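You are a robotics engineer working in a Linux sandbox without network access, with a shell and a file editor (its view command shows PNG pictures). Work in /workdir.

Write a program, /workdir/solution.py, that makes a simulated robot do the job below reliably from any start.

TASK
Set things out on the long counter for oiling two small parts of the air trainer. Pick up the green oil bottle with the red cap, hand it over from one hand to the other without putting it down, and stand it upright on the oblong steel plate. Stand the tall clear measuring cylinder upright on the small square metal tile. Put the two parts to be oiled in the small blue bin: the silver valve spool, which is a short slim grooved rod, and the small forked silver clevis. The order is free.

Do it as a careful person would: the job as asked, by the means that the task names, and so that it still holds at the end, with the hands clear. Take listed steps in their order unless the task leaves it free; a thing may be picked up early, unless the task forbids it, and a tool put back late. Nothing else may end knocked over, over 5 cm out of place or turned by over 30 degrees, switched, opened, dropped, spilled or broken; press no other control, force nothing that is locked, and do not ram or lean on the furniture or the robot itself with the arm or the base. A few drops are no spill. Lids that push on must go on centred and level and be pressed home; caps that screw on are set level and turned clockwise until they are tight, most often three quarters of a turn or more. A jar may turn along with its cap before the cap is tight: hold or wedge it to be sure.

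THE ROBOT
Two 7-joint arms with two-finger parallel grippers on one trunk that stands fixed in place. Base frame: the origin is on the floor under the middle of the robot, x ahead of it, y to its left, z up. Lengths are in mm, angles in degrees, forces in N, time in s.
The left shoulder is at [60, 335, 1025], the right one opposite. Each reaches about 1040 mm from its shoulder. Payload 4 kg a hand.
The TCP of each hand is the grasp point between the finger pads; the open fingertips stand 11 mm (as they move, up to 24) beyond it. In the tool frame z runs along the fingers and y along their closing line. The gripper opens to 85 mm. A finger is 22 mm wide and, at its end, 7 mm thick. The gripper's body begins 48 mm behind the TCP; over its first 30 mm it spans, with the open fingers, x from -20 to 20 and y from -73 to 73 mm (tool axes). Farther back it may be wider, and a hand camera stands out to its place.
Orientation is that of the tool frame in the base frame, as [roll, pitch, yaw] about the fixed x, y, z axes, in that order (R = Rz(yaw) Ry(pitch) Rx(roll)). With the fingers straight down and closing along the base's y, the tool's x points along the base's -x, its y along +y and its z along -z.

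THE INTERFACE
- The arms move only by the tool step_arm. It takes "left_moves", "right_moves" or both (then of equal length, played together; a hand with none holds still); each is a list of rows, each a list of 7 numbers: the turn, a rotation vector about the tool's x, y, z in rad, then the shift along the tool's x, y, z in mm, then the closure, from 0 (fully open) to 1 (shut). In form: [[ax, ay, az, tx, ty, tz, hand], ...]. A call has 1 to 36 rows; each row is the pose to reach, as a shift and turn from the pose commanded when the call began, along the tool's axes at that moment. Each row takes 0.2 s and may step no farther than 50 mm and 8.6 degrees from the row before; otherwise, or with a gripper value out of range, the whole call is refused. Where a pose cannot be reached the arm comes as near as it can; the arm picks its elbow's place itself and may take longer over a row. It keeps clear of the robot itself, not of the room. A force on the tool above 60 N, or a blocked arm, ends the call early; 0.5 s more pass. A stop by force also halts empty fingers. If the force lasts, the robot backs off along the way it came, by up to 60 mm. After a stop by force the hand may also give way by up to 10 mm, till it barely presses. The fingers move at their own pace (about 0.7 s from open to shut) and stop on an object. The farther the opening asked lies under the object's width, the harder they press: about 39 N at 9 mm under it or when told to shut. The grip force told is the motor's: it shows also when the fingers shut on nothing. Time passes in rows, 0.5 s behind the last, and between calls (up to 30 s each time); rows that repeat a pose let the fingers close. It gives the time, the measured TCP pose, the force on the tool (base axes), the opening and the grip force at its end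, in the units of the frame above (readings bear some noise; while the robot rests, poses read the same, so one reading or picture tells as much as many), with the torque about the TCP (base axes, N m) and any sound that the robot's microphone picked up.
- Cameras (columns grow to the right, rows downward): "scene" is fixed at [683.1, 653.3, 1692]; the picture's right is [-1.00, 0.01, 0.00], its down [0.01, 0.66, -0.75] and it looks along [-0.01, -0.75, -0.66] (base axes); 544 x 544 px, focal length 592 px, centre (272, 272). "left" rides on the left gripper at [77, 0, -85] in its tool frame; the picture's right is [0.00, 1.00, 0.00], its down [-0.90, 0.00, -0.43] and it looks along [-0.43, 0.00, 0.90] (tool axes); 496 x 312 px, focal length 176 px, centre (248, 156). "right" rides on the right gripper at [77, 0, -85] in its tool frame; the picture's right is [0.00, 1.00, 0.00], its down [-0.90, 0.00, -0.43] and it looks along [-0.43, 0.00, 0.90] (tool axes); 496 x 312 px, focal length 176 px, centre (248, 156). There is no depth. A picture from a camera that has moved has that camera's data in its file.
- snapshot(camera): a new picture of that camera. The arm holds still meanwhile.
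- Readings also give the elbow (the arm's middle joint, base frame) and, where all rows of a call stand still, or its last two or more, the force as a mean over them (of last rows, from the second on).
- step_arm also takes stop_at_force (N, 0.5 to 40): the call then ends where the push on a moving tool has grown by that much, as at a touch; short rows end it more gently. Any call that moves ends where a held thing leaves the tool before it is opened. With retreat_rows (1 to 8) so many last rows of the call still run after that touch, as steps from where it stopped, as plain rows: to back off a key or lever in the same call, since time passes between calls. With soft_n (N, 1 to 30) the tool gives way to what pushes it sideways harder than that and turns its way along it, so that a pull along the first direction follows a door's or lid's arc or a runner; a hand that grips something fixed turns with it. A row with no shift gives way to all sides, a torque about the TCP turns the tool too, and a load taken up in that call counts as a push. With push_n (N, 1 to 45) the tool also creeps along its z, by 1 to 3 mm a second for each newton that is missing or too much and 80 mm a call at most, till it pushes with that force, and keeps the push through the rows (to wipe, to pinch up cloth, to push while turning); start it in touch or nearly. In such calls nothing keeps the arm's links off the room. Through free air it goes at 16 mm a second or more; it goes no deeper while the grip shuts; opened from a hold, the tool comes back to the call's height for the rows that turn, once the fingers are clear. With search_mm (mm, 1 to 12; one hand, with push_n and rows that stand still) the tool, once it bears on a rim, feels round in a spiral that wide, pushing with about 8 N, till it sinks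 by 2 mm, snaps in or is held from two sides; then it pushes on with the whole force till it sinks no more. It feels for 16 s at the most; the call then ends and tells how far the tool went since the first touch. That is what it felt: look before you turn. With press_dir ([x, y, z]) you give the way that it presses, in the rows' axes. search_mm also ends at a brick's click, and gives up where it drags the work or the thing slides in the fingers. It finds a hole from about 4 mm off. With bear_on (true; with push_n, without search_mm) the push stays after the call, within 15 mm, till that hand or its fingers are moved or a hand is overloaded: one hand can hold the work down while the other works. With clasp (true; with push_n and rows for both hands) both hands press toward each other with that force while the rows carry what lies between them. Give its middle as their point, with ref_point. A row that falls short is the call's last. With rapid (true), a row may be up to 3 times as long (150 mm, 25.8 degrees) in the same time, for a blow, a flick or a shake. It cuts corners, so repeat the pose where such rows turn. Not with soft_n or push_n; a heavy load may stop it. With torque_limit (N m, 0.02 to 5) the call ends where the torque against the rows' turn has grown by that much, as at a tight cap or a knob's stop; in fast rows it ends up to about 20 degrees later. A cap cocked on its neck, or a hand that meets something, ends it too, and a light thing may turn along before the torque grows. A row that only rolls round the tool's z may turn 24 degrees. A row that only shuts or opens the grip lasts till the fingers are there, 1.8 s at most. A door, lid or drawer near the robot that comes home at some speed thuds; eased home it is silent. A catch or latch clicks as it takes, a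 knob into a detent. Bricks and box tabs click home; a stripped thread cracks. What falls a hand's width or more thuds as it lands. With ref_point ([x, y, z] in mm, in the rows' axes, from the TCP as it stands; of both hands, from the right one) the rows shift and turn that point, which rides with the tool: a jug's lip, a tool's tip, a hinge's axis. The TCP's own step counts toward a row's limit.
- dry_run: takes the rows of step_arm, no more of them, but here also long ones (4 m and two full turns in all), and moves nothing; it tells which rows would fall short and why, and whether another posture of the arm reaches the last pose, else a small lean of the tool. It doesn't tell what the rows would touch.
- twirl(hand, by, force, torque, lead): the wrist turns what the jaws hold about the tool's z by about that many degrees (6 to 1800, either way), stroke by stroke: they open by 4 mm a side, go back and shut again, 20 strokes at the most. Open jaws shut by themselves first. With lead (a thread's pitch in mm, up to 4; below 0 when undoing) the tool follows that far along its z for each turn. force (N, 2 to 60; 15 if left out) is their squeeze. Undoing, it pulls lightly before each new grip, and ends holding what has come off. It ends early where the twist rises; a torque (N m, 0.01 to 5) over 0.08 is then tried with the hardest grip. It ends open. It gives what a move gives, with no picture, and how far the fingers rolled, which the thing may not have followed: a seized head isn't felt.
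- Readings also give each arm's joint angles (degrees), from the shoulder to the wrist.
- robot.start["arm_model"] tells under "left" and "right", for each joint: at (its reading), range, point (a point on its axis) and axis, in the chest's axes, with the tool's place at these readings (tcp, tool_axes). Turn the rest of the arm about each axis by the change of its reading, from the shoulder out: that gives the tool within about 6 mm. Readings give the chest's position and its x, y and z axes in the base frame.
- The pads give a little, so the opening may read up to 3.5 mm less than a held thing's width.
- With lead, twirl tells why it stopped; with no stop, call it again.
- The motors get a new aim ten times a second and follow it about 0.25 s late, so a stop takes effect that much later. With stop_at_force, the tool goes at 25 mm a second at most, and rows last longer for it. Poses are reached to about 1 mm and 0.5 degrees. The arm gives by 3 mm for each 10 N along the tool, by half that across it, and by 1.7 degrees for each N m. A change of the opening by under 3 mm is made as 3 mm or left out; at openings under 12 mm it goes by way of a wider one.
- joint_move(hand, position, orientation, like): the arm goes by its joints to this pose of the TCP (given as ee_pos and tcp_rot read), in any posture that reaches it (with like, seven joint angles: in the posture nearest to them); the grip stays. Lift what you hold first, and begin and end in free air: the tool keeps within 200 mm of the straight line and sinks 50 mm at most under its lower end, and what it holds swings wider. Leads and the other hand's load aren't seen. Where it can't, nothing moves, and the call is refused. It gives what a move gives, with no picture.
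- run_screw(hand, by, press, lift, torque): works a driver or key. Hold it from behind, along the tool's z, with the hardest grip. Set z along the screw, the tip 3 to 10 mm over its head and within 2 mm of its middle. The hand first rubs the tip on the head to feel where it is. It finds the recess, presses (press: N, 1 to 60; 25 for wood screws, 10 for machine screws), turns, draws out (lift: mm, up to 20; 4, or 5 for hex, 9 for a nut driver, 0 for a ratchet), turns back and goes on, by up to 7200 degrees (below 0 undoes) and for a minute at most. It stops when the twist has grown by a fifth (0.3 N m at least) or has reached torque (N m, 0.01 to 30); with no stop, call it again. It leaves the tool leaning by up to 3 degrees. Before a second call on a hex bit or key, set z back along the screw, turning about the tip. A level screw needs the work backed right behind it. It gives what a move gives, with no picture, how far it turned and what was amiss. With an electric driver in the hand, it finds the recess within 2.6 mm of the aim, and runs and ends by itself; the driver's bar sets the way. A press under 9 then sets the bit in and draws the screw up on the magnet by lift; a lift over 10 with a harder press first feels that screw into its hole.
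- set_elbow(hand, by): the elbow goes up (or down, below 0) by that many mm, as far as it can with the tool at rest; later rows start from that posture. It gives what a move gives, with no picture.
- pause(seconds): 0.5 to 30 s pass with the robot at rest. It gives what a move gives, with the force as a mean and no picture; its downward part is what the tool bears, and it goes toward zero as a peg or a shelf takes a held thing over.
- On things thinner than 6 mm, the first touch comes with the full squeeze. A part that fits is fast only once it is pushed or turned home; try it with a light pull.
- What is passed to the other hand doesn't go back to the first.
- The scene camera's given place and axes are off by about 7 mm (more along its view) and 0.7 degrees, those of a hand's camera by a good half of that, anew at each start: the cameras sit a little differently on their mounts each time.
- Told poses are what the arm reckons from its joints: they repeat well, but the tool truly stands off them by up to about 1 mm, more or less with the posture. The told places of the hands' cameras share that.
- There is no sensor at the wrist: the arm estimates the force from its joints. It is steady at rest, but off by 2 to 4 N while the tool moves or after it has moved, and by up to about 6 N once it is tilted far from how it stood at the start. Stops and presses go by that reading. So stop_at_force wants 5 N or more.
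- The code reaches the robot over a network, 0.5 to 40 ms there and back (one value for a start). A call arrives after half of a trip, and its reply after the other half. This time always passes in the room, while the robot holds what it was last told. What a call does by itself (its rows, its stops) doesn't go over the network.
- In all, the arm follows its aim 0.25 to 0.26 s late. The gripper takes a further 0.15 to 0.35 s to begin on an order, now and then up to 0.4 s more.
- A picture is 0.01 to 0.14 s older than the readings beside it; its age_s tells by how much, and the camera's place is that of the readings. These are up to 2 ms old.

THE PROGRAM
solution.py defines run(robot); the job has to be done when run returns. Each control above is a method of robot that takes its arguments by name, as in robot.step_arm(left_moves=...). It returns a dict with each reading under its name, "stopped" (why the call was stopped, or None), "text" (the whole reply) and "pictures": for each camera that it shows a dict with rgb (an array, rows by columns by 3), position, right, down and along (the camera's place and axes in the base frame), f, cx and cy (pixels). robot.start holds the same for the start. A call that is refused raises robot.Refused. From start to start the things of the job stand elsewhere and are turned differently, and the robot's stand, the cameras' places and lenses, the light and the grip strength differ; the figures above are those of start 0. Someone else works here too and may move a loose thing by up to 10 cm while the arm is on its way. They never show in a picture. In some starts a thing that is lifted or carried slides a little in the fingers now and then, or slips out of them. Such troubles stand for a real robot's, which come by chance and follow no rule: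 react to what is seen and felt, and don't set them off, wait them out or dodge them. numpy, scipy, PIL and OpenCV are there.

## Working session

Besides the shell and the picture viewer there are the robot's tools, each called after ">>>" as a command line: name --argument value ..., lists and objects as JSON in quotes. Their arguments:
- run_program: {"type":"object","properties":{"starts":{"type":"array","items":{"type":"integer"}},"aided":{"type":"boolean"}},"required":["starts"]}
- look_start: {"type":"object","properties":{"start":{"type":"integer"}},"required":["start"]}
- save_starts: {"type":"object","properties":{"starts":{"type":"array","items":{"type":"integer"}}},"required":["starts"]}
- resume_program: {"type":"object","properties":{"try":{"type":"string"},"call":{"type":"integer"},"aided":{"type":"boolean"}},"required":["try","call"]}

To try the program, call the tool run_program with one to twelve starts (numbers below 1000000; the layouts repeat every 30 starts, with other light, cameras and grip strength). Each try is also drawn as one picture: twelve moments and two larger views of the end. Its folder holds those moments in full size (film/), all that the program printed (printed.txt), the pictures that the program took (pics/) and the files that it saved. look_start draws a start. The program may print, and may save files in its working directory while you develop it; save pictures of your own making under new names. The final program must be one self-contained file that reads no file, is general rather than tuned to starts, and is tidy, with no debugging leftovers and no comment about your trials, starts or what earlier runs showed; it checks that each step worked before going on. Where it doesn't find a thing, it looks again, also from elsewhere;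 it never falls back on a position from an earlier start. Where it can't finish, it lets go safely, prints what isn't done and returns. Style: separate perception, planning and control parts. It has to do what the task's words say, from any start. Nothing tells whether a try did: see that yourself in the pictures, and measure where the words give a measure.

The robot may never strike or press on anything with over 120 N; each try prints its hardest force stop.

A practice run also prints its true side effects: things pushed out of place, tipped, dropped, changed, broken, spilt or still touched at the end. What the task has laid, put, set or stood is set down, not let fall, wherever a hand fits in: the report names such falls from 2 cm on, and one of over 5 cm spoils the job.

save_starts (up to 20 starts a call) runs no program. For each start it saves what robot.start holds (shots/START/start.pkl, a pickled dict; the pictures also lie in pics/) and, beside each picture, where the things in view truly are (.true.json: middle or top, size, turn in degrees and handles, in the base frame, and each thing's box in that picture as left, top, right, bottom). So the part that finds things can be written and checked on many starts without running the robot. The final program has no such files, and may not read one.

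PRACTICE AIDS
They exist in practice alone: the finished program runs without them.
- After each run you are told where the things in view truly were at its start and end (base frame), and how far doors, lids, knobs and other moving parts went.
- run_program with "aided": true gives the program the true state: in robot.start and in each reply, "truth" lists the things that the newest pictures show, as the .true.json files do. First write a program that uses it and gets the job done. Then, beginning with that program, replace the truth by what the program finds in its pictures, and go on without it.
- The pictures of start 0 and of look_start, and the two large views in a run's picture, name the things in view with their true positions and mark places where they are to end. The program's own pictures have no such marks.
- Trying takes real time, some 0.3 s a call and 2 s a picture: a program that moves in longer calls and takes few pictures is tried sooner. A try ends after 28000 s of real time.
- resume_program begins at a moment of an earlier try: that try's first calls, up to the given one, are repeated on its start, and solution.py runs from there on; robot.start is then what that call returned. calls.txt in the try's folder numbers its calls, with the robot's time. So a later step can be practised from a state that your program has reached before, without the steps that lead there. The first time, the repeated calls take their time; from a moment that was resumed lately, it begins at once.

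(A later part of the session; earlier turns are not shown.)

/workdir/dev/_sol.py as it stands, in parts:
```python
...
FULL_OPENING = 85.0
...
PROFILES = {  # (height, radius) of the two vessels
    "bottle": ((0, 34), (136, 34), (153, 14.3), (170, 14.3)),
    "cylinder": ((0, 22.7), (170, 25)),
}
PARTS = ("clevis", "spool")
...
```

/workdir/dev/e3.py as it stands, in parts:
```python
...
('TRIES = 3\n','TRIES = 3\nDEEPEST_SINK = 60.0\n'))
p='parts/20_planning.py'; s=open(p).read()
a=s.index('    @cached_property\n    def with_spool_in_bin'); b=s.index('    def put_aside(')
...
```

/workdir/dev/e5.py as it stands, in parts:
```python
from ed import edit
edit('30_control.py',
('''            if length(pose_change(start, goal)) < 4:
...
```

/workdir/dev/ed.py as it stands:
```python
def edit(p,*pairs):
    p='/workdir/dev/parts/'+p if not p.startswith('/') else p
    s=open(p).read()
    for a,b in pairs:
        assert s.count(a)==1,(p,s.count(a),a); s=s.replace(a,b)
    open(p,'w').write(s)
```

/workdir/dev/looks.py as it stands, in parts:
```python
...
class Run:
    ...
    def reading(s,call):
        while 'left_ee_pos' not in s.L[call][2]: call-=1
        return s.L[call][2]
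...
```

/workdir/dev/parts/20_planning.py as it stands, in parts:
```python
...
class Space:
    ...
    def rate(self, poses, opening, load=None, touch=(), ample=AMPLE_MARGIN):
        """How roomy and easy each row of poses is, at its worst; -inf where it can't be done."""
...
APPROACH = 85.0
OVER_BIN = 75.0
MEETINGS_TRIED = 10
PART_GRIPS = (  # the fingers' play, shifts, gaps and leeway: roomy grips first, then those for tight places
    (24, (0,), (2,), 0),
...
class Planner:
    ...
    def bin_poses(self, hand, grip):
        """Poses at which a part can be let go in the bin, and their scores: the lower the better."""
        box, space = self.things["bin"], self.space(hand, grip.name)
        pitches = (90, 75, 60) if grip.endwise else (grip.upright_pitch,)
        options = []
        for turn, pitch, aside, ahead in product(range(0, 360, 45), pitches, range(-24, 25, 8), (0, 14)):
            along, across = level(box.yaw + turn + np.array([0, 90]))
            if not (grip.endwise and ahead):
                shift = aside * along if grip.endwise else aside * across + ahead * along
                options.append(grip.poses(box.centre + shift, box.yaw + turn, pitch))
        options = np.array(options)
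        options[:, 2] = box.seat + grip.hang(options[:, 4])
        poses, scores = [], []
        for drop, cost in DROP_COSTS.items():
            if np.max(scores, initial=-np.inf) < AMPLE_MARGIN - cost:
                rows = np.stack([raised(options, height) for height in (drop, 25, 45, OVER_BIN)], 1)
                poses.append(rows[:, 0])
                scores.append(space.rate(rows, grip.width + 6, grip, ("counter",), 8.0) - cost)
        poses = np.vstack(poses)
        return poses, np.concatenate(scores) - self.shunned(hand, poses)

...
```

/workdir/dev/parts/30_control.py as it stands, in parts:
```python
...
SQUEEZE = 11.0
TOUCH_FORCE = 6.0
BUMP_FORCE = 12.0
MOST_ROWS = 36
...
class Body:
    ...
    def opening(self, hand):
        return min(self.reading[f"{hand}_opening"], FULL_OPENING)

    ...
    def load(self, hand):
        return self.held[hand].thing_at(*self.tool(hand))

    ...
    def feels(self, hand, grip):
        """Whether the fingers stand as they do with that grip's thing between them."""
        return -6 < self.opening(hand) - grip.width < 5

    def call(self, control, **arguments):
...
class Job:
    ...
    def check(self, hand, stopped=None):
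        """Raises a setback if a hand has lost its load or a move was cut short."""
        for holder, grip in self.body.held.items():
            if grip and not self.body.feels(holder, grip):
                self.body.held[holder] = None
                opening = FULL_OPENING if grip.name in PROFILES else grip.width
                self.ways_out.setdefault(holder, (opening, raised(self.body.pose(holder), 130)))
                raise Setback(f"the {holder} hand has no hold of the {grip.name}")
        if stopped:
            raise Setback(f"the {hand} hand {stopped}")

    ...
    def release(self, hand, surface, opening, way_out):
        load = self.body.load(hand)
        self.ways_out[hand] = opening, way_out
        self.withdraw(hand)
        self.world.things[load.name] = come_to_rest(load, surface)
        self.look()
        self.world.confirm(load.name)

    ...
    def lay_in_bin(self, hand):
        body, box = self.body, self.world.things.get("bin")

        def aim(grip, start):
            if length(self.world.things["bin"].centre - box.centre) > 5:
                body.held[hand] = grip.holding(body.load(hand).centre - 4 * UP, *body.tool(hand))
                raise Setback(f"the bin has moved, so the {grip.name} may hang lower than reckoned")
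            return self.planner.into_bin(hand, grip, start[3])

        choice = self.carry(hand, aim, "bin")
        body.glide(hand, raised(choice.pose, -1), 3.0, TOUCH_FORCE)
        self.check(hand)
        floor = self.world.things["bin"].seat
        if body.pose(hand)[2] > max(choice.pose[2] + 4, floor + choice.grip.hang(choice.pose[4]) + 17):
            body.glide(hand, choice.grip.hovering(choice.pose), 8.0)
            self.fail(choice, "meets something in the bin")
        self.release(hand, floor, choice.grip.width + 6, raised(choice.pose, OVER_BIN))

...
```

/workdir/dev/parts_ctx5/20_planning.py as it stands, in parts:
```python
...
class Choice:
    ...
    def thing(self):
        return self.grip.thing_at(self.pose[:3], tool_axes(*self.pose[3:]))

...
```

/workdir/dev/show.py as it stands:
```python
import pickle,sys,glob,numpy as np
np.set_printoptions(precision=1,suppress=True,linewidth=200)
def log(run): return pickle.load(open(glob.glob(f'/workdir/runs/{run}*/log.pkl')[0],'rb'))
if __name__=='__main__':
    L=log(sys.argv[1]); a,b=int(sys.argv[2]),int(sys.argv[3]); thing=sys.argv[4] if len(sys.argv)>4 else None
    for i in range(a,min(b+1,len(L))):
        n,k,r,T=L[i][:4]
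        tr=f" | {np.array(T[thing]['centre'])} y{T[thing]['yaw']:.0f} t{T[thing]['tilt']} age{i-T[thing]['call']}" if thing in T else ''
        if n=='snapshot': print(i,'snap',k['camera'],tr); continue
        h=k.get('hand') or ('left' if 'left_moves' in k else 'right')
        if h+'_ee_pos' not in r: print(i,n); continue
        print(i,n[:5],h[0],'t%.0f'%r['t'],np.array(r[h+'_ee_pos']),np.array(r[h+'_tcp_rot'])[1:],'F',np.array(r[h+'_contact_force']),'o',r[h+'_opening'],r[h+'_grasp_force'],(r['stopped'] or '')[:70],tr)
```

>>> run_program --starts '[37,38,39,40,41,42,43,44]' --aided true

```text
start 37: the program ran to its end; ended at 368 s after 354 calls; force stops 0; side effects: none; picture: runs/019_start37/film.png
truly, at the start (base frame, mm): air tool oil can middle [710.0, -389.0, 985.0], turned 22.0 degrees; steel slide plate middle [699.0, -172.0, 906.0], turned 85.0 degrees; measuring cylinder middle [452.0, -401.0, 985.0], turned 15.0 degrees; polished metal tile middle [599.0, -185.0, 904.0], turned -87.0 degrees; valve spool middle [670.0, 320.0, 983.0], turned -90.0 degrees; bin blue top [476.0, -3.0, 903.0], turned -99.0 degrees; rod clevis middle [563.0, 104.0, 910.0], turned 53.0 degrees; parts bin middle [476.0, -3.0, 925.0], turned -99.0 degrees; power supply box middle [666.0, 321.0, 937.0], turned -98.0 degrees
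truly, at the end (base frame, mm): air tool oil can middle [698.0, -171.0, 997.0], turned 162.0 degrees; steel slide plate middle [699.0, -172.0, 906.0], turned 85.0 degrees; measuring cylinder middle [596.0, -184.0, 994.0], turned 49.0 degrees; polished metal tile middle [599.0, -185.0, 904.0], turned -86.0 degrees; valve spool middle [460.0, 17.0, 911.0], turned -145.0 degrees; bin blue top [476.0, -3.0, 903.0], turned -99.0 degrees; rod clevis middle [484.0, -18.0, 913.0], turned 35.0 degrees; counter reset button middle [703.0, 470.0, 1108.0], slid to -0.0 (shut 0.0, open 5.0); relay box stop button middle [703.0, 525.0, 1108.0], slid to -0.0 (shut 0.0, open 5.0); relay box start button middle [703.0, 580.0, 1108.0], slid to -0.0 (shut 0.0, open 5.0); power supply box middle [666.0, 321.0, 937.0], turned -98.0 degrees; valve body middle [670.0, -480.0, 917.0], turned -90.0 degrees
truly, parts that move: counter reset button slides from 0 (shut) to 5 (open) mm: -0 at the start, -0 to -0 on the way, -0 at the end; relay box stop button slides from 0 (shut) to 5 (open) mm: -0 at the start, -0 to -0 on the way, -0 at the end; relay box start button slides from 0 (shut) to 5 (open) mm: -0 at the start, -0 to -0 on the way, -0 at the end
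17 bottle r 17 
  call 44 slid bottle to 142
Trying again: the load has slid too far in the right hand.
Trying again: the load has slid too far in the right hand.
Planning anew: the load has slid too far in the right hand.
71 bottle r 47 
160 cylinder l 34 
207 clevis r 18 
275 spool l 20 
calls 355 looks 75 cpu 114

start 38: the program ran to its end; ended at 322 s after 324 calls; force stops 0; side effects: none; picture: runs/019_start38/film.png
truly, at the start (base frame, mm): air tool oil can middle [516.0, -622.0, 985.0], turned 129.0 degrees; steel slide plate middle [829.0, -177.0, 906.0], turned -115.0 degrees; measuring cylinder middle [720.0, -420.0, 985.0], turned 112.0 degrees; polished metal tile middle [685.0, -150.0, 904.0], turned 104.0 degrees; valve spool middle [830.0, 203.0, 983.0], turned -90.0 degrees; bin blue top [536.0, -64.0, 903.0], turned 87.0 degrees; rod clevis middle [758.0, -34.0, 910.0], turned -57.0 degrees; parts bin middle [536.0, -64.0, 925.0], turned 87.0 degrees
truly, at the end (base frame, mm): air tool oil can middle [829.0, -176.0, 997.0], turned -59.0 degrees; steel slide plate middle [829.0, -177.0, 906.0], turned -115.0 degrees; measuring cylinder middle [686.0, -150.0, 994.0], turned 136.0 degrees; polished metal tile middle [685.0, -150.0, 904.0], turned 104.0 degrees; valve spool middle [528.0, -55.0, 911.0], turned -137.0 degrees; bin blue top [536.0, -64.0, 903.0], turned 87.0 degrees; rod clevis middle [546.0, -77.0, 913.0], turned -139.0 degrees
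truly, parts that move: counter reset button slides from 0 (shut) to 5 (open) mm: -0 at the start, -0 to -0 on the way, -0 at the end; fifth cupboard left door turns from 0 (shut) to 100 (open) degrees: 0 at the start, 0 to 0 on the way, 0 at the end; relay box stop button slides from 0 (shut) to 5 (open) mm: -0 at the start, -0 to -0 on the way, -0 at the end
17 bottle r -2 
125 clevis r 21 
193 cylinder r 36 
240 spool l -3 
calls 325 looks 68 cpu 92

start 39: the program ran to its end; ended at 406 s after 331 calls; force stops 0; side effects: none; picture: runs/019_start39/film.png
truly, at the start (base frame, mm): air tool oil can middle [633.0, -407.0, 985.0], turned 45.0 degrees; steel slide plate middle [897.0, -154.0, 906.0], turned 149.0 degrees; measuring cylinder middle [503.0, -158.0, 985.0], turned 126.0 degrees; polished metal tile middle [636.0, -3.0, 904.0], turned -132.0 degrees; valve spool middle [707.0, 320.0, 983.0], turned -90.0 degrees; bin blue top [572.0, 153.0, 903.0], turned -96.0 degrees; rod clevis middle [540.0, -27.0, 910.0], turned 20.0 degrees; parts bin middle [572.0, 153.0, 925.0], turned -96.0 degrees
truly, at the end (base frame, mm): air tool oil can middle [898.0, -152.0, 997.0], turned -26.0 degrees; steel slide plate middle [897.0, -154.0, 906.0], turned 149.0 degrees; measuring cylinder middle [636.0, -2.0, 994.0], turned 144.0 degrees; polished metal tile middle [636.0, -3.0, 904.0], turned -132.0 degrees; valve spool middle [567.0, 127.0, 911.0], turned -6.0 degrees; bin blue top [572.0, 153.0, 903.0], turned -96.0 degrees; rod clevis middle [578.0, 165.0, 913.0], turned 38.0 degrees; counter reset button middle [703.0, 470.0, 1108.0], slid to -0.0 (shut 0.0, open 5.0); relay box stop button middle [703.0, 525.0, 1108.0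], slid to -0.0 (shut 0.0, open 5.0); relay box start button middle [703.0, 580.0, 1108.0], slid to -0.0 (shut 0.0, open 5.0); parts bin middle [572.0, 153.0, 925.0], turned -96.0 degrees
truly, parts that move: counter reset button slides from 0 (shut) to 5 (open) mm: -0 at the start, -0 to -0 on the way, -0 at the end; relay box stop button slides from 0 (shut) to 5 (open) mm: -0 at the start, -0 to -0 on the way, -0 at the end; relay box start button slides from 0 (shut) to 5 (open) mm: -0 at the start, -0 to -0 on the way, -0 at the end; fourth cupboard left door turns from 0 (shut) to 100 (open) degrees: 0 at the start, 0 to 0 on the way, 0 at the end; relay box power switch turns from 0 (shut) to 90 (open) degrees: 0 at the start, 0 to 0 on the way, 0 at the end; air trainer valve lever turns from -28 (shut) to 28 (open) degrees: -28 at the start, -28 to -28 on the way, -28 at the end
17 clevis l 23 
79 cylinder l 36 
122 bottle l 9 
  call 147 slid bottle to 113
  call 152 step_arm stopped in row 6 (left hand): the held thing left the tool; the commanded pose is now the 
Planning anew: the left hand has no hold of the bottle.
176 bottle l 49 
  call 203 moved valve [-16.5   5.5   0. ]
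  call 207 moved valve [16.   1.1  0. ]
268 spool l 6 
calls 332 looks 64 cpu 133

start 40: the program ran to its end; ended at 362 s after 361 calls; force stops 0; side effects: none; picture: runs/019_start40/film.png
truly, at the start (base frame, mm): air tool oil can middle [794.0, -535.0, 985.0], turned -152.0 degrees; steel slide plate middle [833.0, -169.0, 906.0], turned 12.0 degrees; measuring cylinder middle [552.0, -162.0, 985.0], turned 170.0 degrees; polished metal tile middle [696.0, -79.0, 904.0], turned -93.0 degrees; valve spool middle [880.0, 270.0, 983.0], turned -90.0 degrees; bin blue top [584.0, 86.0, 903.0], turned 157.0 degrees; rod clevis middle [707.0, -318.0, 910.0], turned -28.0 degrees; parts bin middle [584.0, 86.0, 925.0], turned 157.0 degrees
truly, at the end (base frame, mm): air tool oil can middle [832.0, -169.0, 997.0], turned -92.0 degrees; steel slide plate middle [833.0, -169.0, 906.0], turned 12.0 degrees; measuring cylinder middle [695.0, -80.0, 994.0], turned -178.0 degrees; polished metal tile middle [696.0, -79.0, 904.0], turned -93.0 degrees; valve spool middle [583.0, 85.0, 911.0], turned -67.0 degrees; bin blue top [584.0, 86.0, 903.0], turned 157.0 degrees; rod clevis middle [605.0, 95.0, 913.0], turned -68.0 degrees; relay box stop button middle [703.0, 475.0, 1108.0], slid to -0.0 (shut 0.0, open 5.0); relay box start button middle [703.0, 530.0, 1108.0], slid to -0.0 (shut 0.0, open 5.0); relay box power switch middle [709.0, 610.0, 1148.0], turned to 0.0 degrees (shut 0.0, open 90.0)
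truly, parts that move: counter reset button slides from 0 (shut) to 5 (open) mm: -0 at the start, -0 to -0 on the way, -0 at the end; relay box power switch turns from 0 (shut) to 90 (open) degrees: 0 at the start, 0 to 0 on the way, 0 at the end; relay box stop button slides from 0 (shut) to 5 (open) mm: -0 at the start, -0 to -0 on the way, -0 at the end; relay box start button slides from 0 (shut) to 5 (open) mm: -0 at the start, -0 to -0 on the way, -0 at the end; air trainer valve lever turns from -28 (shut) to 28 (open) degrees: -28 at the start, -28 to -28 on the way, -28 at the end
17 bottle r 2 
120 cylinder l 36 
167 clevis r 22 
248 spool l 0 
calls 362 looks 77 cpu 124

start 41: the program ran to its end; ended at 361 s after 381 calls; force stops 0; side effects: none; picture: runs/019_start41/film.png
truly, at the start (base frame, mm): air tool oil can middle [698.0, -484.0, 985.0], turned 2.0 degrees; steel slide plate middle [888.0, 63.0, 906.0], turned 82.0 degrees; measuring cylinder middle [524.0, -334.0, 985.0], turned -85.0 degrees; polished metal tile middle [789.0, -173.0, 904.0], turned -141.0 degrees; valve spool middle [930.0, 320.0, 983.0], turned -90.0 degrees; bin blue top [662.0, 215.0, 903.0], turned -145.0 degrees; rod clevis middle [640.0, -135.0, 910.0], turned -47.0 degrees; parts bin middle [662.0, 215.0, 925.0], turned -145.0 degrees
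truly, at the end (base frame, mm): air tool oil can middle [888.0, 63.0, 997.0], turned 102.0 degrees; steel slide plate middle [888.0, 63.0, 906.0], turned 82.0 degrees; measuring cylinder middle [789.0, -172.0, 994.0], turned -78.0 degrees; polished metal tile middle [789.0, -173.0, 904.0], turned -141.0 degrees; valve spool middle [646.0, 228.0, 911.0], turned -53.0 degrees; bin blue top [668.0, 244.0, 903.0], turned -144.0 degrees; rod clevis middle [686.0, 250.0, 913.0], turned -8.0 degrees
truly, parts that move: counter reset button slides from 0 (shut) to 5 (open) mm: -0 at the start, -0 to -0 on the way, -0 at the end; relay box stop button slides from 0 (shut) to 5 (open) mm: -0 at the start, -0 to -0 on the way, -0 at the end; relay box start button slides from 0 (shut) to 5 (open) mm: -0 at the start, -0 to -0 on the way, -0 at the end
17 cylinder l 36 
68 bottle r 15 
166 clevis l 17 
  call 202 moved bin [5.6 9.4 0. ]
Trying again: the bin has moved, so the clevis may hang lower than reckoned.
  call 209 moved bin [ 1. 11.  0.]
Trying again: the bin has moved, so the clevis may hang lower than reckoned.
  call 220 moved bin [2.5 9.  0. ]
Planning anew: the bin has moved, so the clevis may hang lower than reckoned.
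237 clevis l 19 
294 spool l -2 
calls 382 looks 82 cpu 106

start 42: the program ran to its end; ended at 333 s after 346 calls; force stops 0; side effects: none; picture: runs/019_start42/film.png
truly, at the start (base frame, mm): air tool oil can middle [489.0, -401.0, 985.0], turned -20.0 degrees; steel slide plate middle [835.0, -37.0, 906.0], turned 141.0 degrees; measuring cylinder middle [508.0, -97.0, 985.0], turned -42.0 degrees; polished metal tile middle [681.0, 25.0, 904.0], turned 70.0 degrees; valve spool middle [780.0, 208.0, 983.0], turned -90.0 degrees; bin blue top [480.0, 157.0, 903.0], turned -37.0 degrees; rod clevis middle [660.0, -238.0, 910.0], turned -73.0 degrees; parts bin middle [480.0, 157.0, 925.0], turned -37.0 degrees
truly, at the end (base frame, mm): air tool oil can middle [836.0, -36.0, 997.0], turned -91.0 degrees; steel slide plate middle [835.0, -37.0, 906.0], turned 141.0 degrees; measuring cylinder middle [682.0, 25.0, 994.0], turned -51.0 degrees; polished metal tile middle [681.0, 25.0, 904.0], turned 70.0 degrees; valve spool middle [463.0, 138.0, 911.0], turned -37.0 degrees; bin blue top [480.0, 157.0, 903.0], turned -37.0 degrees; rod clevis middle [487.0, 175.0, 913.0], turned -82.0 degrees; counter reset button middle [703.0, 470.0, 1108.0], slid to -0.0 (shut 0.0, open 5.0); relay box stop button middle [703.0, 525.0, 1108.0], slid to -0.0 (shut 0.0, open 5.0); parts bin middle [480.0, 157.0, 925.0], turned -37.0 degrees; relay box start button middle [703.0, 580.0, 1108.0], slid to -0.0 (shut 0.0, open 5.0)
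truly, parts that move: counter reset button slides from 0 (shut) to 5 (open) mm: -0 at the start, -0 to -0 on the way, -0 at the end; relay box stop button slides from 0 (shut) to 5 (open) mm: -0 at the start, -0 to -0 on the way, -0 at the end; relay box start button slides from 0 (shut) to 5 (open) mm: -0 at the start, -0 to -0 on the way, -0 at the end; fourth cupboard left door turns from 0 (shut) to 100 (open) degrees: 0 at the start, 0 to 0 on the way, 0 at the end
17 cylinder l 33 
  call 41 slid cylinder to 107
64 bottle l 18 
161 clevis r 23 
239 spool l -0 
calls 347 looks 74 cpu 97

start 43: the program ran to its end; ended at 399 s after 390 calls; force stops 0; side effects: none; picture: runs/019_start43/film.png
truly, at the start (base frame, mm): air tool oil can middle [643.0, -292.0, 985.0], turned -6.0 degrees; steel slide plate middle [746.0, -81.0, 906.0], turned -19.0 degrees; measuring cylinder middle [556.0, -356.0, 985.0], turned 174.0 degrees; polished metal tile middle [843.0, 55.0, 904.0], turned 162.0 degrees; valve spool middle [905.0, 320.0, 983.0], turned -90.0 degrees; bin blue top [456.0, 120.0, 903.0], turned 0.0 degrees; rod clevis middle [465.0, -18.0, 910.0], turned -83.0 degrees; parts bin middle [456.0, 120.0, 925.0], turned 0.0 degrees
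truly, at the end (base frame, mm): air tool oil can middle [750.0, -85.0, 997.0], turned -155.0 degrees; steel slide plate middle [746.0, -81.0, 906.0], turned -19.0 degrees; measuring cylinder middle [843.0, 55.0, 994.0], turned 179.0 degrees; polished metal tile middle [843.0, 55.0, 904.0], turned 162.0 degrees; valve spool middle [449.0, 127.0, 911.0], turned -134.0 degrees; bin blue top [456.0, 120.0, 903.0], turned 0.0 degrees; rod clevis middle [472.0, 108.0, 913.0], turned -135.0 degrees; counter reset button middle [703.0, 470.0, 1108.0], slid to -0.0 (shut 0.0, open 5.0); relay box stop button middle [703.0, 525.0, 1108.0], slid to -0.0 (shut 0.0, open 5.0); relay box start button middle [703.0, 580.0, 1108.0], slid to -0.0 (shut 0.0, open 5.0); parts bin middle [456.0, 120.0, 925.0], turned 0.0 degrees
truly, parts that move: counter reset button slides from 0 (shut) to 5 (open) mm: -0 at the start, -0 to -0 on the way, -0 at the end; relay box stop button slides from 0 (shut) to 5 (open) mm: -0 at the start, -0 to -0 on the way, -0 at the end; relay box start button slides from 0 (shut) to 5 (open) mm: -0 at the start, -0 to -0 on the way, -0 at the end; drop weight latch handle turns from 0 (shut) to 90 (open) degrees: 0 at the start, 0 to 0 on the way, 0 at the end; fourth cupboard left door turns from 0 (shut) to 100 (open) degrees: 0 at the start, 0 to 0 on the way, 0 at the end
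17 bottle r 19 
125 cylinder l 36 
184 clevis r 21 
  call 256 WRONG clevis [-5.3 -6.7  0. ] tilt 0
256 spool l -2 
  call 283 step_arm stopped in row 16 (left hand): the held thing left the tool; the commanded pose is now the
Planning anew: the left hand has no hold of the spool.
309 spool l 23 
calls 391 looks 78 cpu 104

start 44: the program ran to its end; ended at 415 s after 351 calls; force stops 0; side effects: none; picture: runs/019_start44/film.png
truly, at the start (base frame, mm): air tool oil can middle [460.0, -188.0, 985.0], turned 24.0 degrees; steel slide plate middle [866.0, -238.0, 906.0], turned 68.0 degrees; measuring cylinder middle [680.0, -330.0, 985.0], turned -35.0 degrees; polished metal tile middle [834.0, 30.0, 904.0], turned 13.0 degrees; valve spool middle [728.0, 320.0, 983.0], turned -90.0 degrees; bin blue top [660.0, 150.0, 903.0], turned -28.0 degrees; rod clevis middle [518.0, 106.0, 910.0], turned 81.0 degrees; parts bin middle [660.0, 150.0, 925.0], turned -28.0 degrees
truly, at the end (base frame, mm): air tool oil can middle [865.0, -238.0, 997.0], turned -48.0 degrees; steel slide plate middle [866.0, -238.0, 906.0], turned 68.0 degrees; measuring cylinder middle [833.0, 30.0, 994.0], turned -31.0 degrees; polished metal tile middle [834.0, 30.0, 904.0], turned 13.0 degrees; valve spool middle [649.0, 125.0, 911.0], turned -28.0 degrees; bin blue top [660.0, 150.0, 903.0], turned -28.0 degrees; rod clevis middle [673.0, 162.0, 913.0], turned 17.0 degrees; counter reset button middle [703.0, 470.0, 1108.0], slid to -0.0 (shut 0.0, open 5.0); relay box stop button middle [703.0, 525.0, 1108.0], slid to -0.0 (shut 0.0, open 5.0); relay box start button middle [703.0, 580.0, 1108.0], slid to -0.0 (shut 0.0, open 5.0)
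truly, parts that move: counter reset button slides from 0 (shut) to 5 (open) mm: -0 at the start, -0 to -0 on the way, -0 at the end; relay box stop button slides from 0 (shut) to 5 (open) mm: -0 at the start, -0 to -0 on the way, -0 at the end; relay box start button slides from 0 (shut) to 5 (open) mm: -0 at the start, -0 to -0 on the way, -0 at the end
17 cylinder l 35 
72 bottle l 19 
172 clevis l 20 
  call 187 moved clevis [ 44.6 -30.5   0. ]
Planning anew: the clevis isn't where it was.
191 clevis l 20 
264 spool l 5 
calls 352 looks 75 cpu 169
```

```bash
cd /workdir/dev; python3 show.py 019_start41 180 262 clevis | grep -v "snap \(left\|right\)" | cut -c1-170; cat heights.py | head -40
```

```text
180 step_ l t226 [ 636.4 -129.5  928.9] [-20.1 -46.8] F [0.1 0.6 1.1] o 44.4 0.1   | [ 640. -135.  910.] y-47 t0 age0
181 step_ l t228 [ 636.2 -129.6  929.9] [-20.1 -46.8] F [-0.5  0.2  0.3] o 25.2 0.1   | [ 640. -135.  910.] y-47 t0 age0
182 step_ l t229 [ 636.2 -129.6  930.4] [-19.6 -46.8] F [-0.5  0.2  1.2] o 19.9 39.5   | [ 641. -135.  910.] y-47 t0 age0
183 step_ l t230 [ 636.5 -129.9  944.2] [-19.7 -46.7] F [-0.2  0.7  0.1] o 20.4 0.1   | [ 641. -135.  910.] y-48 t0 age0
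184 snap scene  | [ 641. -135.  910.] y-47 t0 age0
187 step_ l t235 [646.7 -18.1 981.9] [-19.9 -35.3] F [ 1.3  0.8 -0.1] o 19.9 39.3   | [652. -22. 948.] y-36 t0 age0
188 snap scene  | [652. -22. 948.] y-36 t0 age0
191 step_ l t238 [657.8 100.5 982.2] [-19.8 -22.2] F [ 0.6 -0.8  0.1] o 19.9 39.7   | [664.  98. 948.] y-23 t0 age0
192 snap scene  | [664.  98. 948.] y-23 t0 age0
195 step_ l t240 [658.6 112.  982.6] [-19.7 -21.2] F [ 1.6  0.5 -0.4] o 19.9 39.6   | [665. 110. 948.] y-22 t0 age0
196 snap scene  | [665. 110. 948.] y-22 t0 age0
199 step_ l t242 [660.4 124.5 982.4] [-20.2 -19.7] F [ 0.9 -0.2  0.5] o 19.9 39.8   | [667. 122. 948.] y-21 t0 age0
200 snap scene  | [667. 122. 948.] y-21 t0 age0
203 snap scene  | [667. 122. 948.] y-21 t0 age0
206 step_ l t245 [660.8 135.7 984.1] [-20.3 -18.6] F [ 0.4 -0.9 -1. ] o 19.9 40.0   | [668. 133. 950.] y-19 t1 age0
207 snap scene  | [668. 133. 950.] y-19 t1 age0
210 snap scene  | [668. 133. 950.] y-19 t1 age0
213 step_ l t248 [660.8 135.7 990.8] [-20.3 -18.6] F [ 1.3  0.3 -1. ] o 19.9 39.6   | [668. 133. 957.] y-19 t1 age0
214 snap scene  | [668. 133. 957.] y-19 t1 age0
217 step_ l t249 [663.2 146.5 990.3] [-20.3 -17.6] F [ 1.6 -0.7 -0.3] o 19.9 39.4   | [670. 144. 956.] y-18 t1 age0
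218 snap scene  | [670. 144. 956.] y-18 t1 age0
221 snap scene  | [669. 144. 956.] y-18 t1 age0
224 step_ l t252 [620.4 102.8 994.7] [-19.9  -2.1] F [ 1.7  0.8 -0.3] o 19.9 39.6   | [627. 103. 960.] y-3 t1 age0
225 snap scene  | [627. 103. 960.] y-3 t1 age0
228 step_ l t255 [620.2 101.6 952.3] [-20.   -1.9] F [1.6 0.4 0.1] o 19.9 39.3   | [627. 101. 918.] y-3 t0 age0
229 step_ l t259 [620.4 101.2 944.2] [-20.1  -1.9] F [1.4 0.8 0.8] o 19.9 39.9 stopped in row 14 (left hand): the force on the tool changed by as muc  | [628. 101. 910.] 
230 step_ l t260 [620.4 101.2 944.2] [-20.1  -1.9] F [1.5 0.4 0.1] o 44.4 0.0   | [628. 101. 910.] y-3 t0 age0
231 step_ l t262 [ 591.1  102.5 1024.3] [-20.1  -2. ] F [1.5 0.1 0.3] o 44.4 0.0   | [628. 101. 910.] y-3 t0 age0
232 snap scene  | [628. 101. 910.] y-3 t0 age0
235 snap scene  | [628. 101. 910.] y-3 t0 age0
238 joint l t267 [ 591.4  101.7 1008.9] [-20.   -1.9] F [1.5 1.  0.6] o 44.4 0.0   | [628. 101. 910.] y-3 t0 age0
239 snap scene  | [628. 101. 910.] y-3 t0 age0
242 step_ l t270 [608.  103.5 961.6] [-19.9  -3.4] F [0.9 0.6 0.6] o 44.4 0.1   | [628. 101. 910.] y-3 t0 age0
243 snap scene  | [628. 101. 910.] y-3 t0 age0
246 step_ l t273 [620.3 102.5 929.1] [-19.9  -3.4] F [1.6 1.7 0.5] o 44.4 0.0   | [628. 101. 910.] y-3 t0 age0
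247 step_ l t274 [620.5 102.1 929.4] [-20.   -3.4] F [1.9 1.3 0.4] o 24.4 0.0   | [628. 101. 910.] y-3 t0 age0
248 step_ l t276 [620.5 102.1 929.5] [-20.   -3.4] F [1.9 1.3 0.6] o 19.9 39.2   | [628. 102. 910.] y-3 t0 age0
249 step_ l t277 [620.6 102.4 943.7] [-20.   -3.4] F [ 1.7 -0.1 -0.4] o 19.9 40.1   | [628. 102. 924.] y-3 t0 age0
250 snap scene  | [628. 102. 924.] y-3 t0 age0
253 step_ l t280 [637.3 144.2 981.8] [-20.2  -4.8] F [ 1.1  0.4 -0.2] o 19.9 39.9   | [645. 144. 962.] y-5 t0 age0
254 snap scene  | [645. 144. 962.] y-5 t0 age0
257 step_ l t282 [640.4 154.1 981.5] [-19.8  -5.6] F [ 1.8  0.  -0.3] o 19.9 40.3   | [648. 154. 962.] y-5 t0 age0
258 snap scene  | [648. 154. 962.] y-5 t0 age0
261 step_ l t283 [645.9 166.  981.1] [-20.1  -5.6] F [ 1.4 -0.8 -1.2] o 19.9 39.9   | [653. 165. 961.] y-5 t0 age0
262 snap scene  | [653. 165. 962.] y-5 t0 age0
import sys,pickle,show,glob,os,numpy as np
from scipy.spatial.transform import Rotation
E=[];D=[];S=[]
def tool(r,h): return np.array(r[h+'_ee_pos']),Rotation.from_euler('xyz',r[h+'_tcp_rot'],degrees=True).as_matrix()
for r in [os.path.basename(x) for a in sys.argv[1:] for x in sorted(glob.glob('/workdir/runs/'+a))]:
    L=show.pickle.load(open(f'/workdir/runs/{r}/log.pkl','rb')); rd=L[0][2]; grab={}
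    for i,(n,k,rep,T) in enumerate(L):
        if 'left_ee_pos' not in rep or n=='snapshot': continue
        for h in('left','right'):
            p,A=tool(rep,h)
            if n=='step_arm' and h+'_moves' in k and not rep['stopped']:
                p0,A0=tool(rd,h); row=np.array(k[h+'_moves'][-1]); tgt=p0+A0@row[3:6]
                if h in grab and abs(row[:6]).sum()>0:
                    Tn=L[min(i+2,len(L)-1)][3]; nm,c=grab[h]
                    e=Tn[nm]['centre'][2]-(p+A@c)[2] if Tn[nm]['call']>=i else np.nan
                    if rep[h+'_grasp_force']>10:
                        print(r,i,nm,'meas-tgt %.1f'%(p-tgt)[2],'dz %.0f'%(tgt-p0)[2],'true-pred %.1f'%e,'tilt',Tn[nm]['tilt'],'d %.0f'%np.linalg.norm(tgt-p0)); E.append(e); D.append((p-tgt)[2])
            if rep[h+'_grasp_force']>10 and rd[h+'_grasp_force']<=10:
                nm=min((x for x in T if x in('bottle','cylinder','spool','clevis')),key=lambda x:np.linalg.norm(np.array(T[x]['centre'])-p))
                if nm in('spool','clevis'):
                    c=np.array(T[nm]['centre'],float); c[2]=910 if nm=='clevis' else 983 if c[2]>950 else 908
                    grab[h]=(nm,(c-p)@A)
            if rep[h+'_grasp_force']<10: grab.pop(h,None)
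        rd=rep
E=np.array(E);D=np.array(D); E=E[abs(E)<4]; D=D[abs(D)<5]
print('true-pred',E.mean(),E.std(),np.percentile(E,[2,10,50,90,98]).round(2)); print('meas-tgt',D.mean(),D.std(),np.percentile(D,[2,10,50,90,98]))
```

```bash
cd /workdir/dev; cat > slack.py <<'E'
import sys,pickle,glob,os,numpy as np
for f in sorted(glob.glob('/workdir/runs/*/log.pkl')):
    r=f.split('/')[-2]
    if r[:3] in('018',): continue
    L=pickle.load(open(f,'rb')); cl={'left':0,'right':0}; held={}
    for i,(n,k,rep,T) in enumerate(L):
        if 'left_ee_pos' not in rep: continue
        for h in cl:
            if n=='step_arm' and h+'_moves' in k: cl[h]=k[h+'_moves'][-1][6]
            ask=85*(1-cl[h]); o=rep[h+'_opening']; F=rep[h+'_grasp_force']
            if o-ask>5 and F<12 and n!='start':
                p=np.array(rep[h+'_ee_pos']); nm=min((x for x in T if x in('bottle','cylinder','spool','clevis')),key=lambda x:np.linalg.norm(np.array(T[x]['centre'])-p))
                print(r,i,n,h,nm,'o %.1f ask %.1f F %.1f'%(o,ask,F),'tcp z %.0f thing z %.0f'%(p[2],T[nm]['centre'][2]),(rep['stopped'] or '')[:50])
E
python3 slack.py; python3 - <<'E'
import pickle
L=pickle.load(open('/workdir/runs/019_start41/log.pkl','rb'))
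for i in (183,184,185,186,187): print(i,L[i][0],{k:v for k,v in L[i][2].items() if k in('t','left_opening','left_grasp_force')},list(L[i][2])[:6])
print(L[183][2]['text'])
E
```

```text
009_start12 85 step_arm left bottle o 67.6 ask 57.0 F 0.0 tcp z 1020 thing z 985 
017_start35 76 step_arm left bottle o 66.3 ask 57.0 F 0.1 tcp z 1066 thing z 985 stopped in row 9 (left hand): the force on the too
019_start41 183 step_arm left clevis o 20.4 ask 9.0 F 0.1 tcp z 944 thing z 910 
183 step_arm {'t': 230.4, 'left_opening': 20.4, 'left_grasp_force': 0.1} ['stopped', 'text', 't', 'left_ee_pos', 'left_tcp_rot', 'left_contact_force']
184 snapshot {} ['stopped', 'text', 'taken', 'pictures']
185 snapshot {} ['stopped', 'text', 'taken', 'pictures']
186 snapshot {} ['stopped', 'text', 'taken', 'pictures']
187 step_arm {'t': 235.1, 'left_opening': 19.9, 'left_grasp_force': 39.3} ['stopped', 'text', 't', 'left_ee_pos', 'left_tcp_rot', 'left_contact_force']
t: 230.4
left_ee_pos: [636.5, -129.9, 944.2]
left_tcp_rot: [179.7, -19.7, -46.7]
left_contact_force: [-0.2, 0.7, 0.1]
left_moment: [-0.13, 0.15, -0.19]
left_opening: 20.4
left_grasp_force: 0.1
left_joint angles: [36.6, 50.6, -1.1, 49.7, -3.0, 60.2, 10.7]
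left_elbow: [323.8, 140.9, 1292.0]
right_ee_pos: [349.8, -499.8, 1229.8]
right_tcp_rot: [179.9, -34.9, 10.1]
right_contact_force: [-0.9, 2.8, 3.0]
right_moment: [-0.39, 0.24, -0.08]
right_opening: 85.2
right_grasp_force: 0.0
right_joint angles: [-59.0, -11.0, 1.1, 92.7, -32.4, 85.7, 69.0]
right_elbow: [13.9, -264.0, 1438.0]
left joints allow a turn about the tool's z of: [180.0, -200.0]
chest position: [0.1, -0.0, 1024.6]
chest axes: [[1.0, 0.0, 0.0], [0.0, 1.0, 0.0], [0.0, 0.0, 1.0]]
```

```bash
cd /workdir/dev; cat > e6.py <<'E'
from ed import edit
edit('30_control.py',
('''        """Whether the fingers stand as they do with that grip's thing between them."""
        return -6 < self.opening(hand) - grip.width < 5
''','''        """Whether the fingers stand as they do round that grip's thing. A small part won't stay in a slack grip."""
        slack = grip.name in PARTS and self.reading[f"{hand}_grasp_force"] < SLACK_GRIP
        return -6 < self.opening(hand) - grip.width < 5 and not slack
'''),
('''TOUCH_FORCE = 6.0
''','''SLACK_GRIP = 5.0
TOUCH_FORCE = 6.0
'''),
('opening = FULL_OPENING if grip.name in PROFILES else grip.width\n','opening = FULL_OPENING if grip.name in PROFILES else grip.width + BIN_PLAY\n'),
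('self.release(hand, floor, choice.grip.width + 6, raised','self.release(hand, floor, choice.grip.width + BIN_PLAY, raised'))
edit('20_planning.py',
('OVER_BIN = 75.0\n','OVER_BIN = 75.0\nBIN_PLAY = 6.0\n'),
('space.rate(rows, grip.width + 6, grip,','space.rate(rows, grip.width + BIN_PLAY, grip,'))
E
python3 e6.py; python3 build.py 90_truth.py
```

```text
(no output)
```

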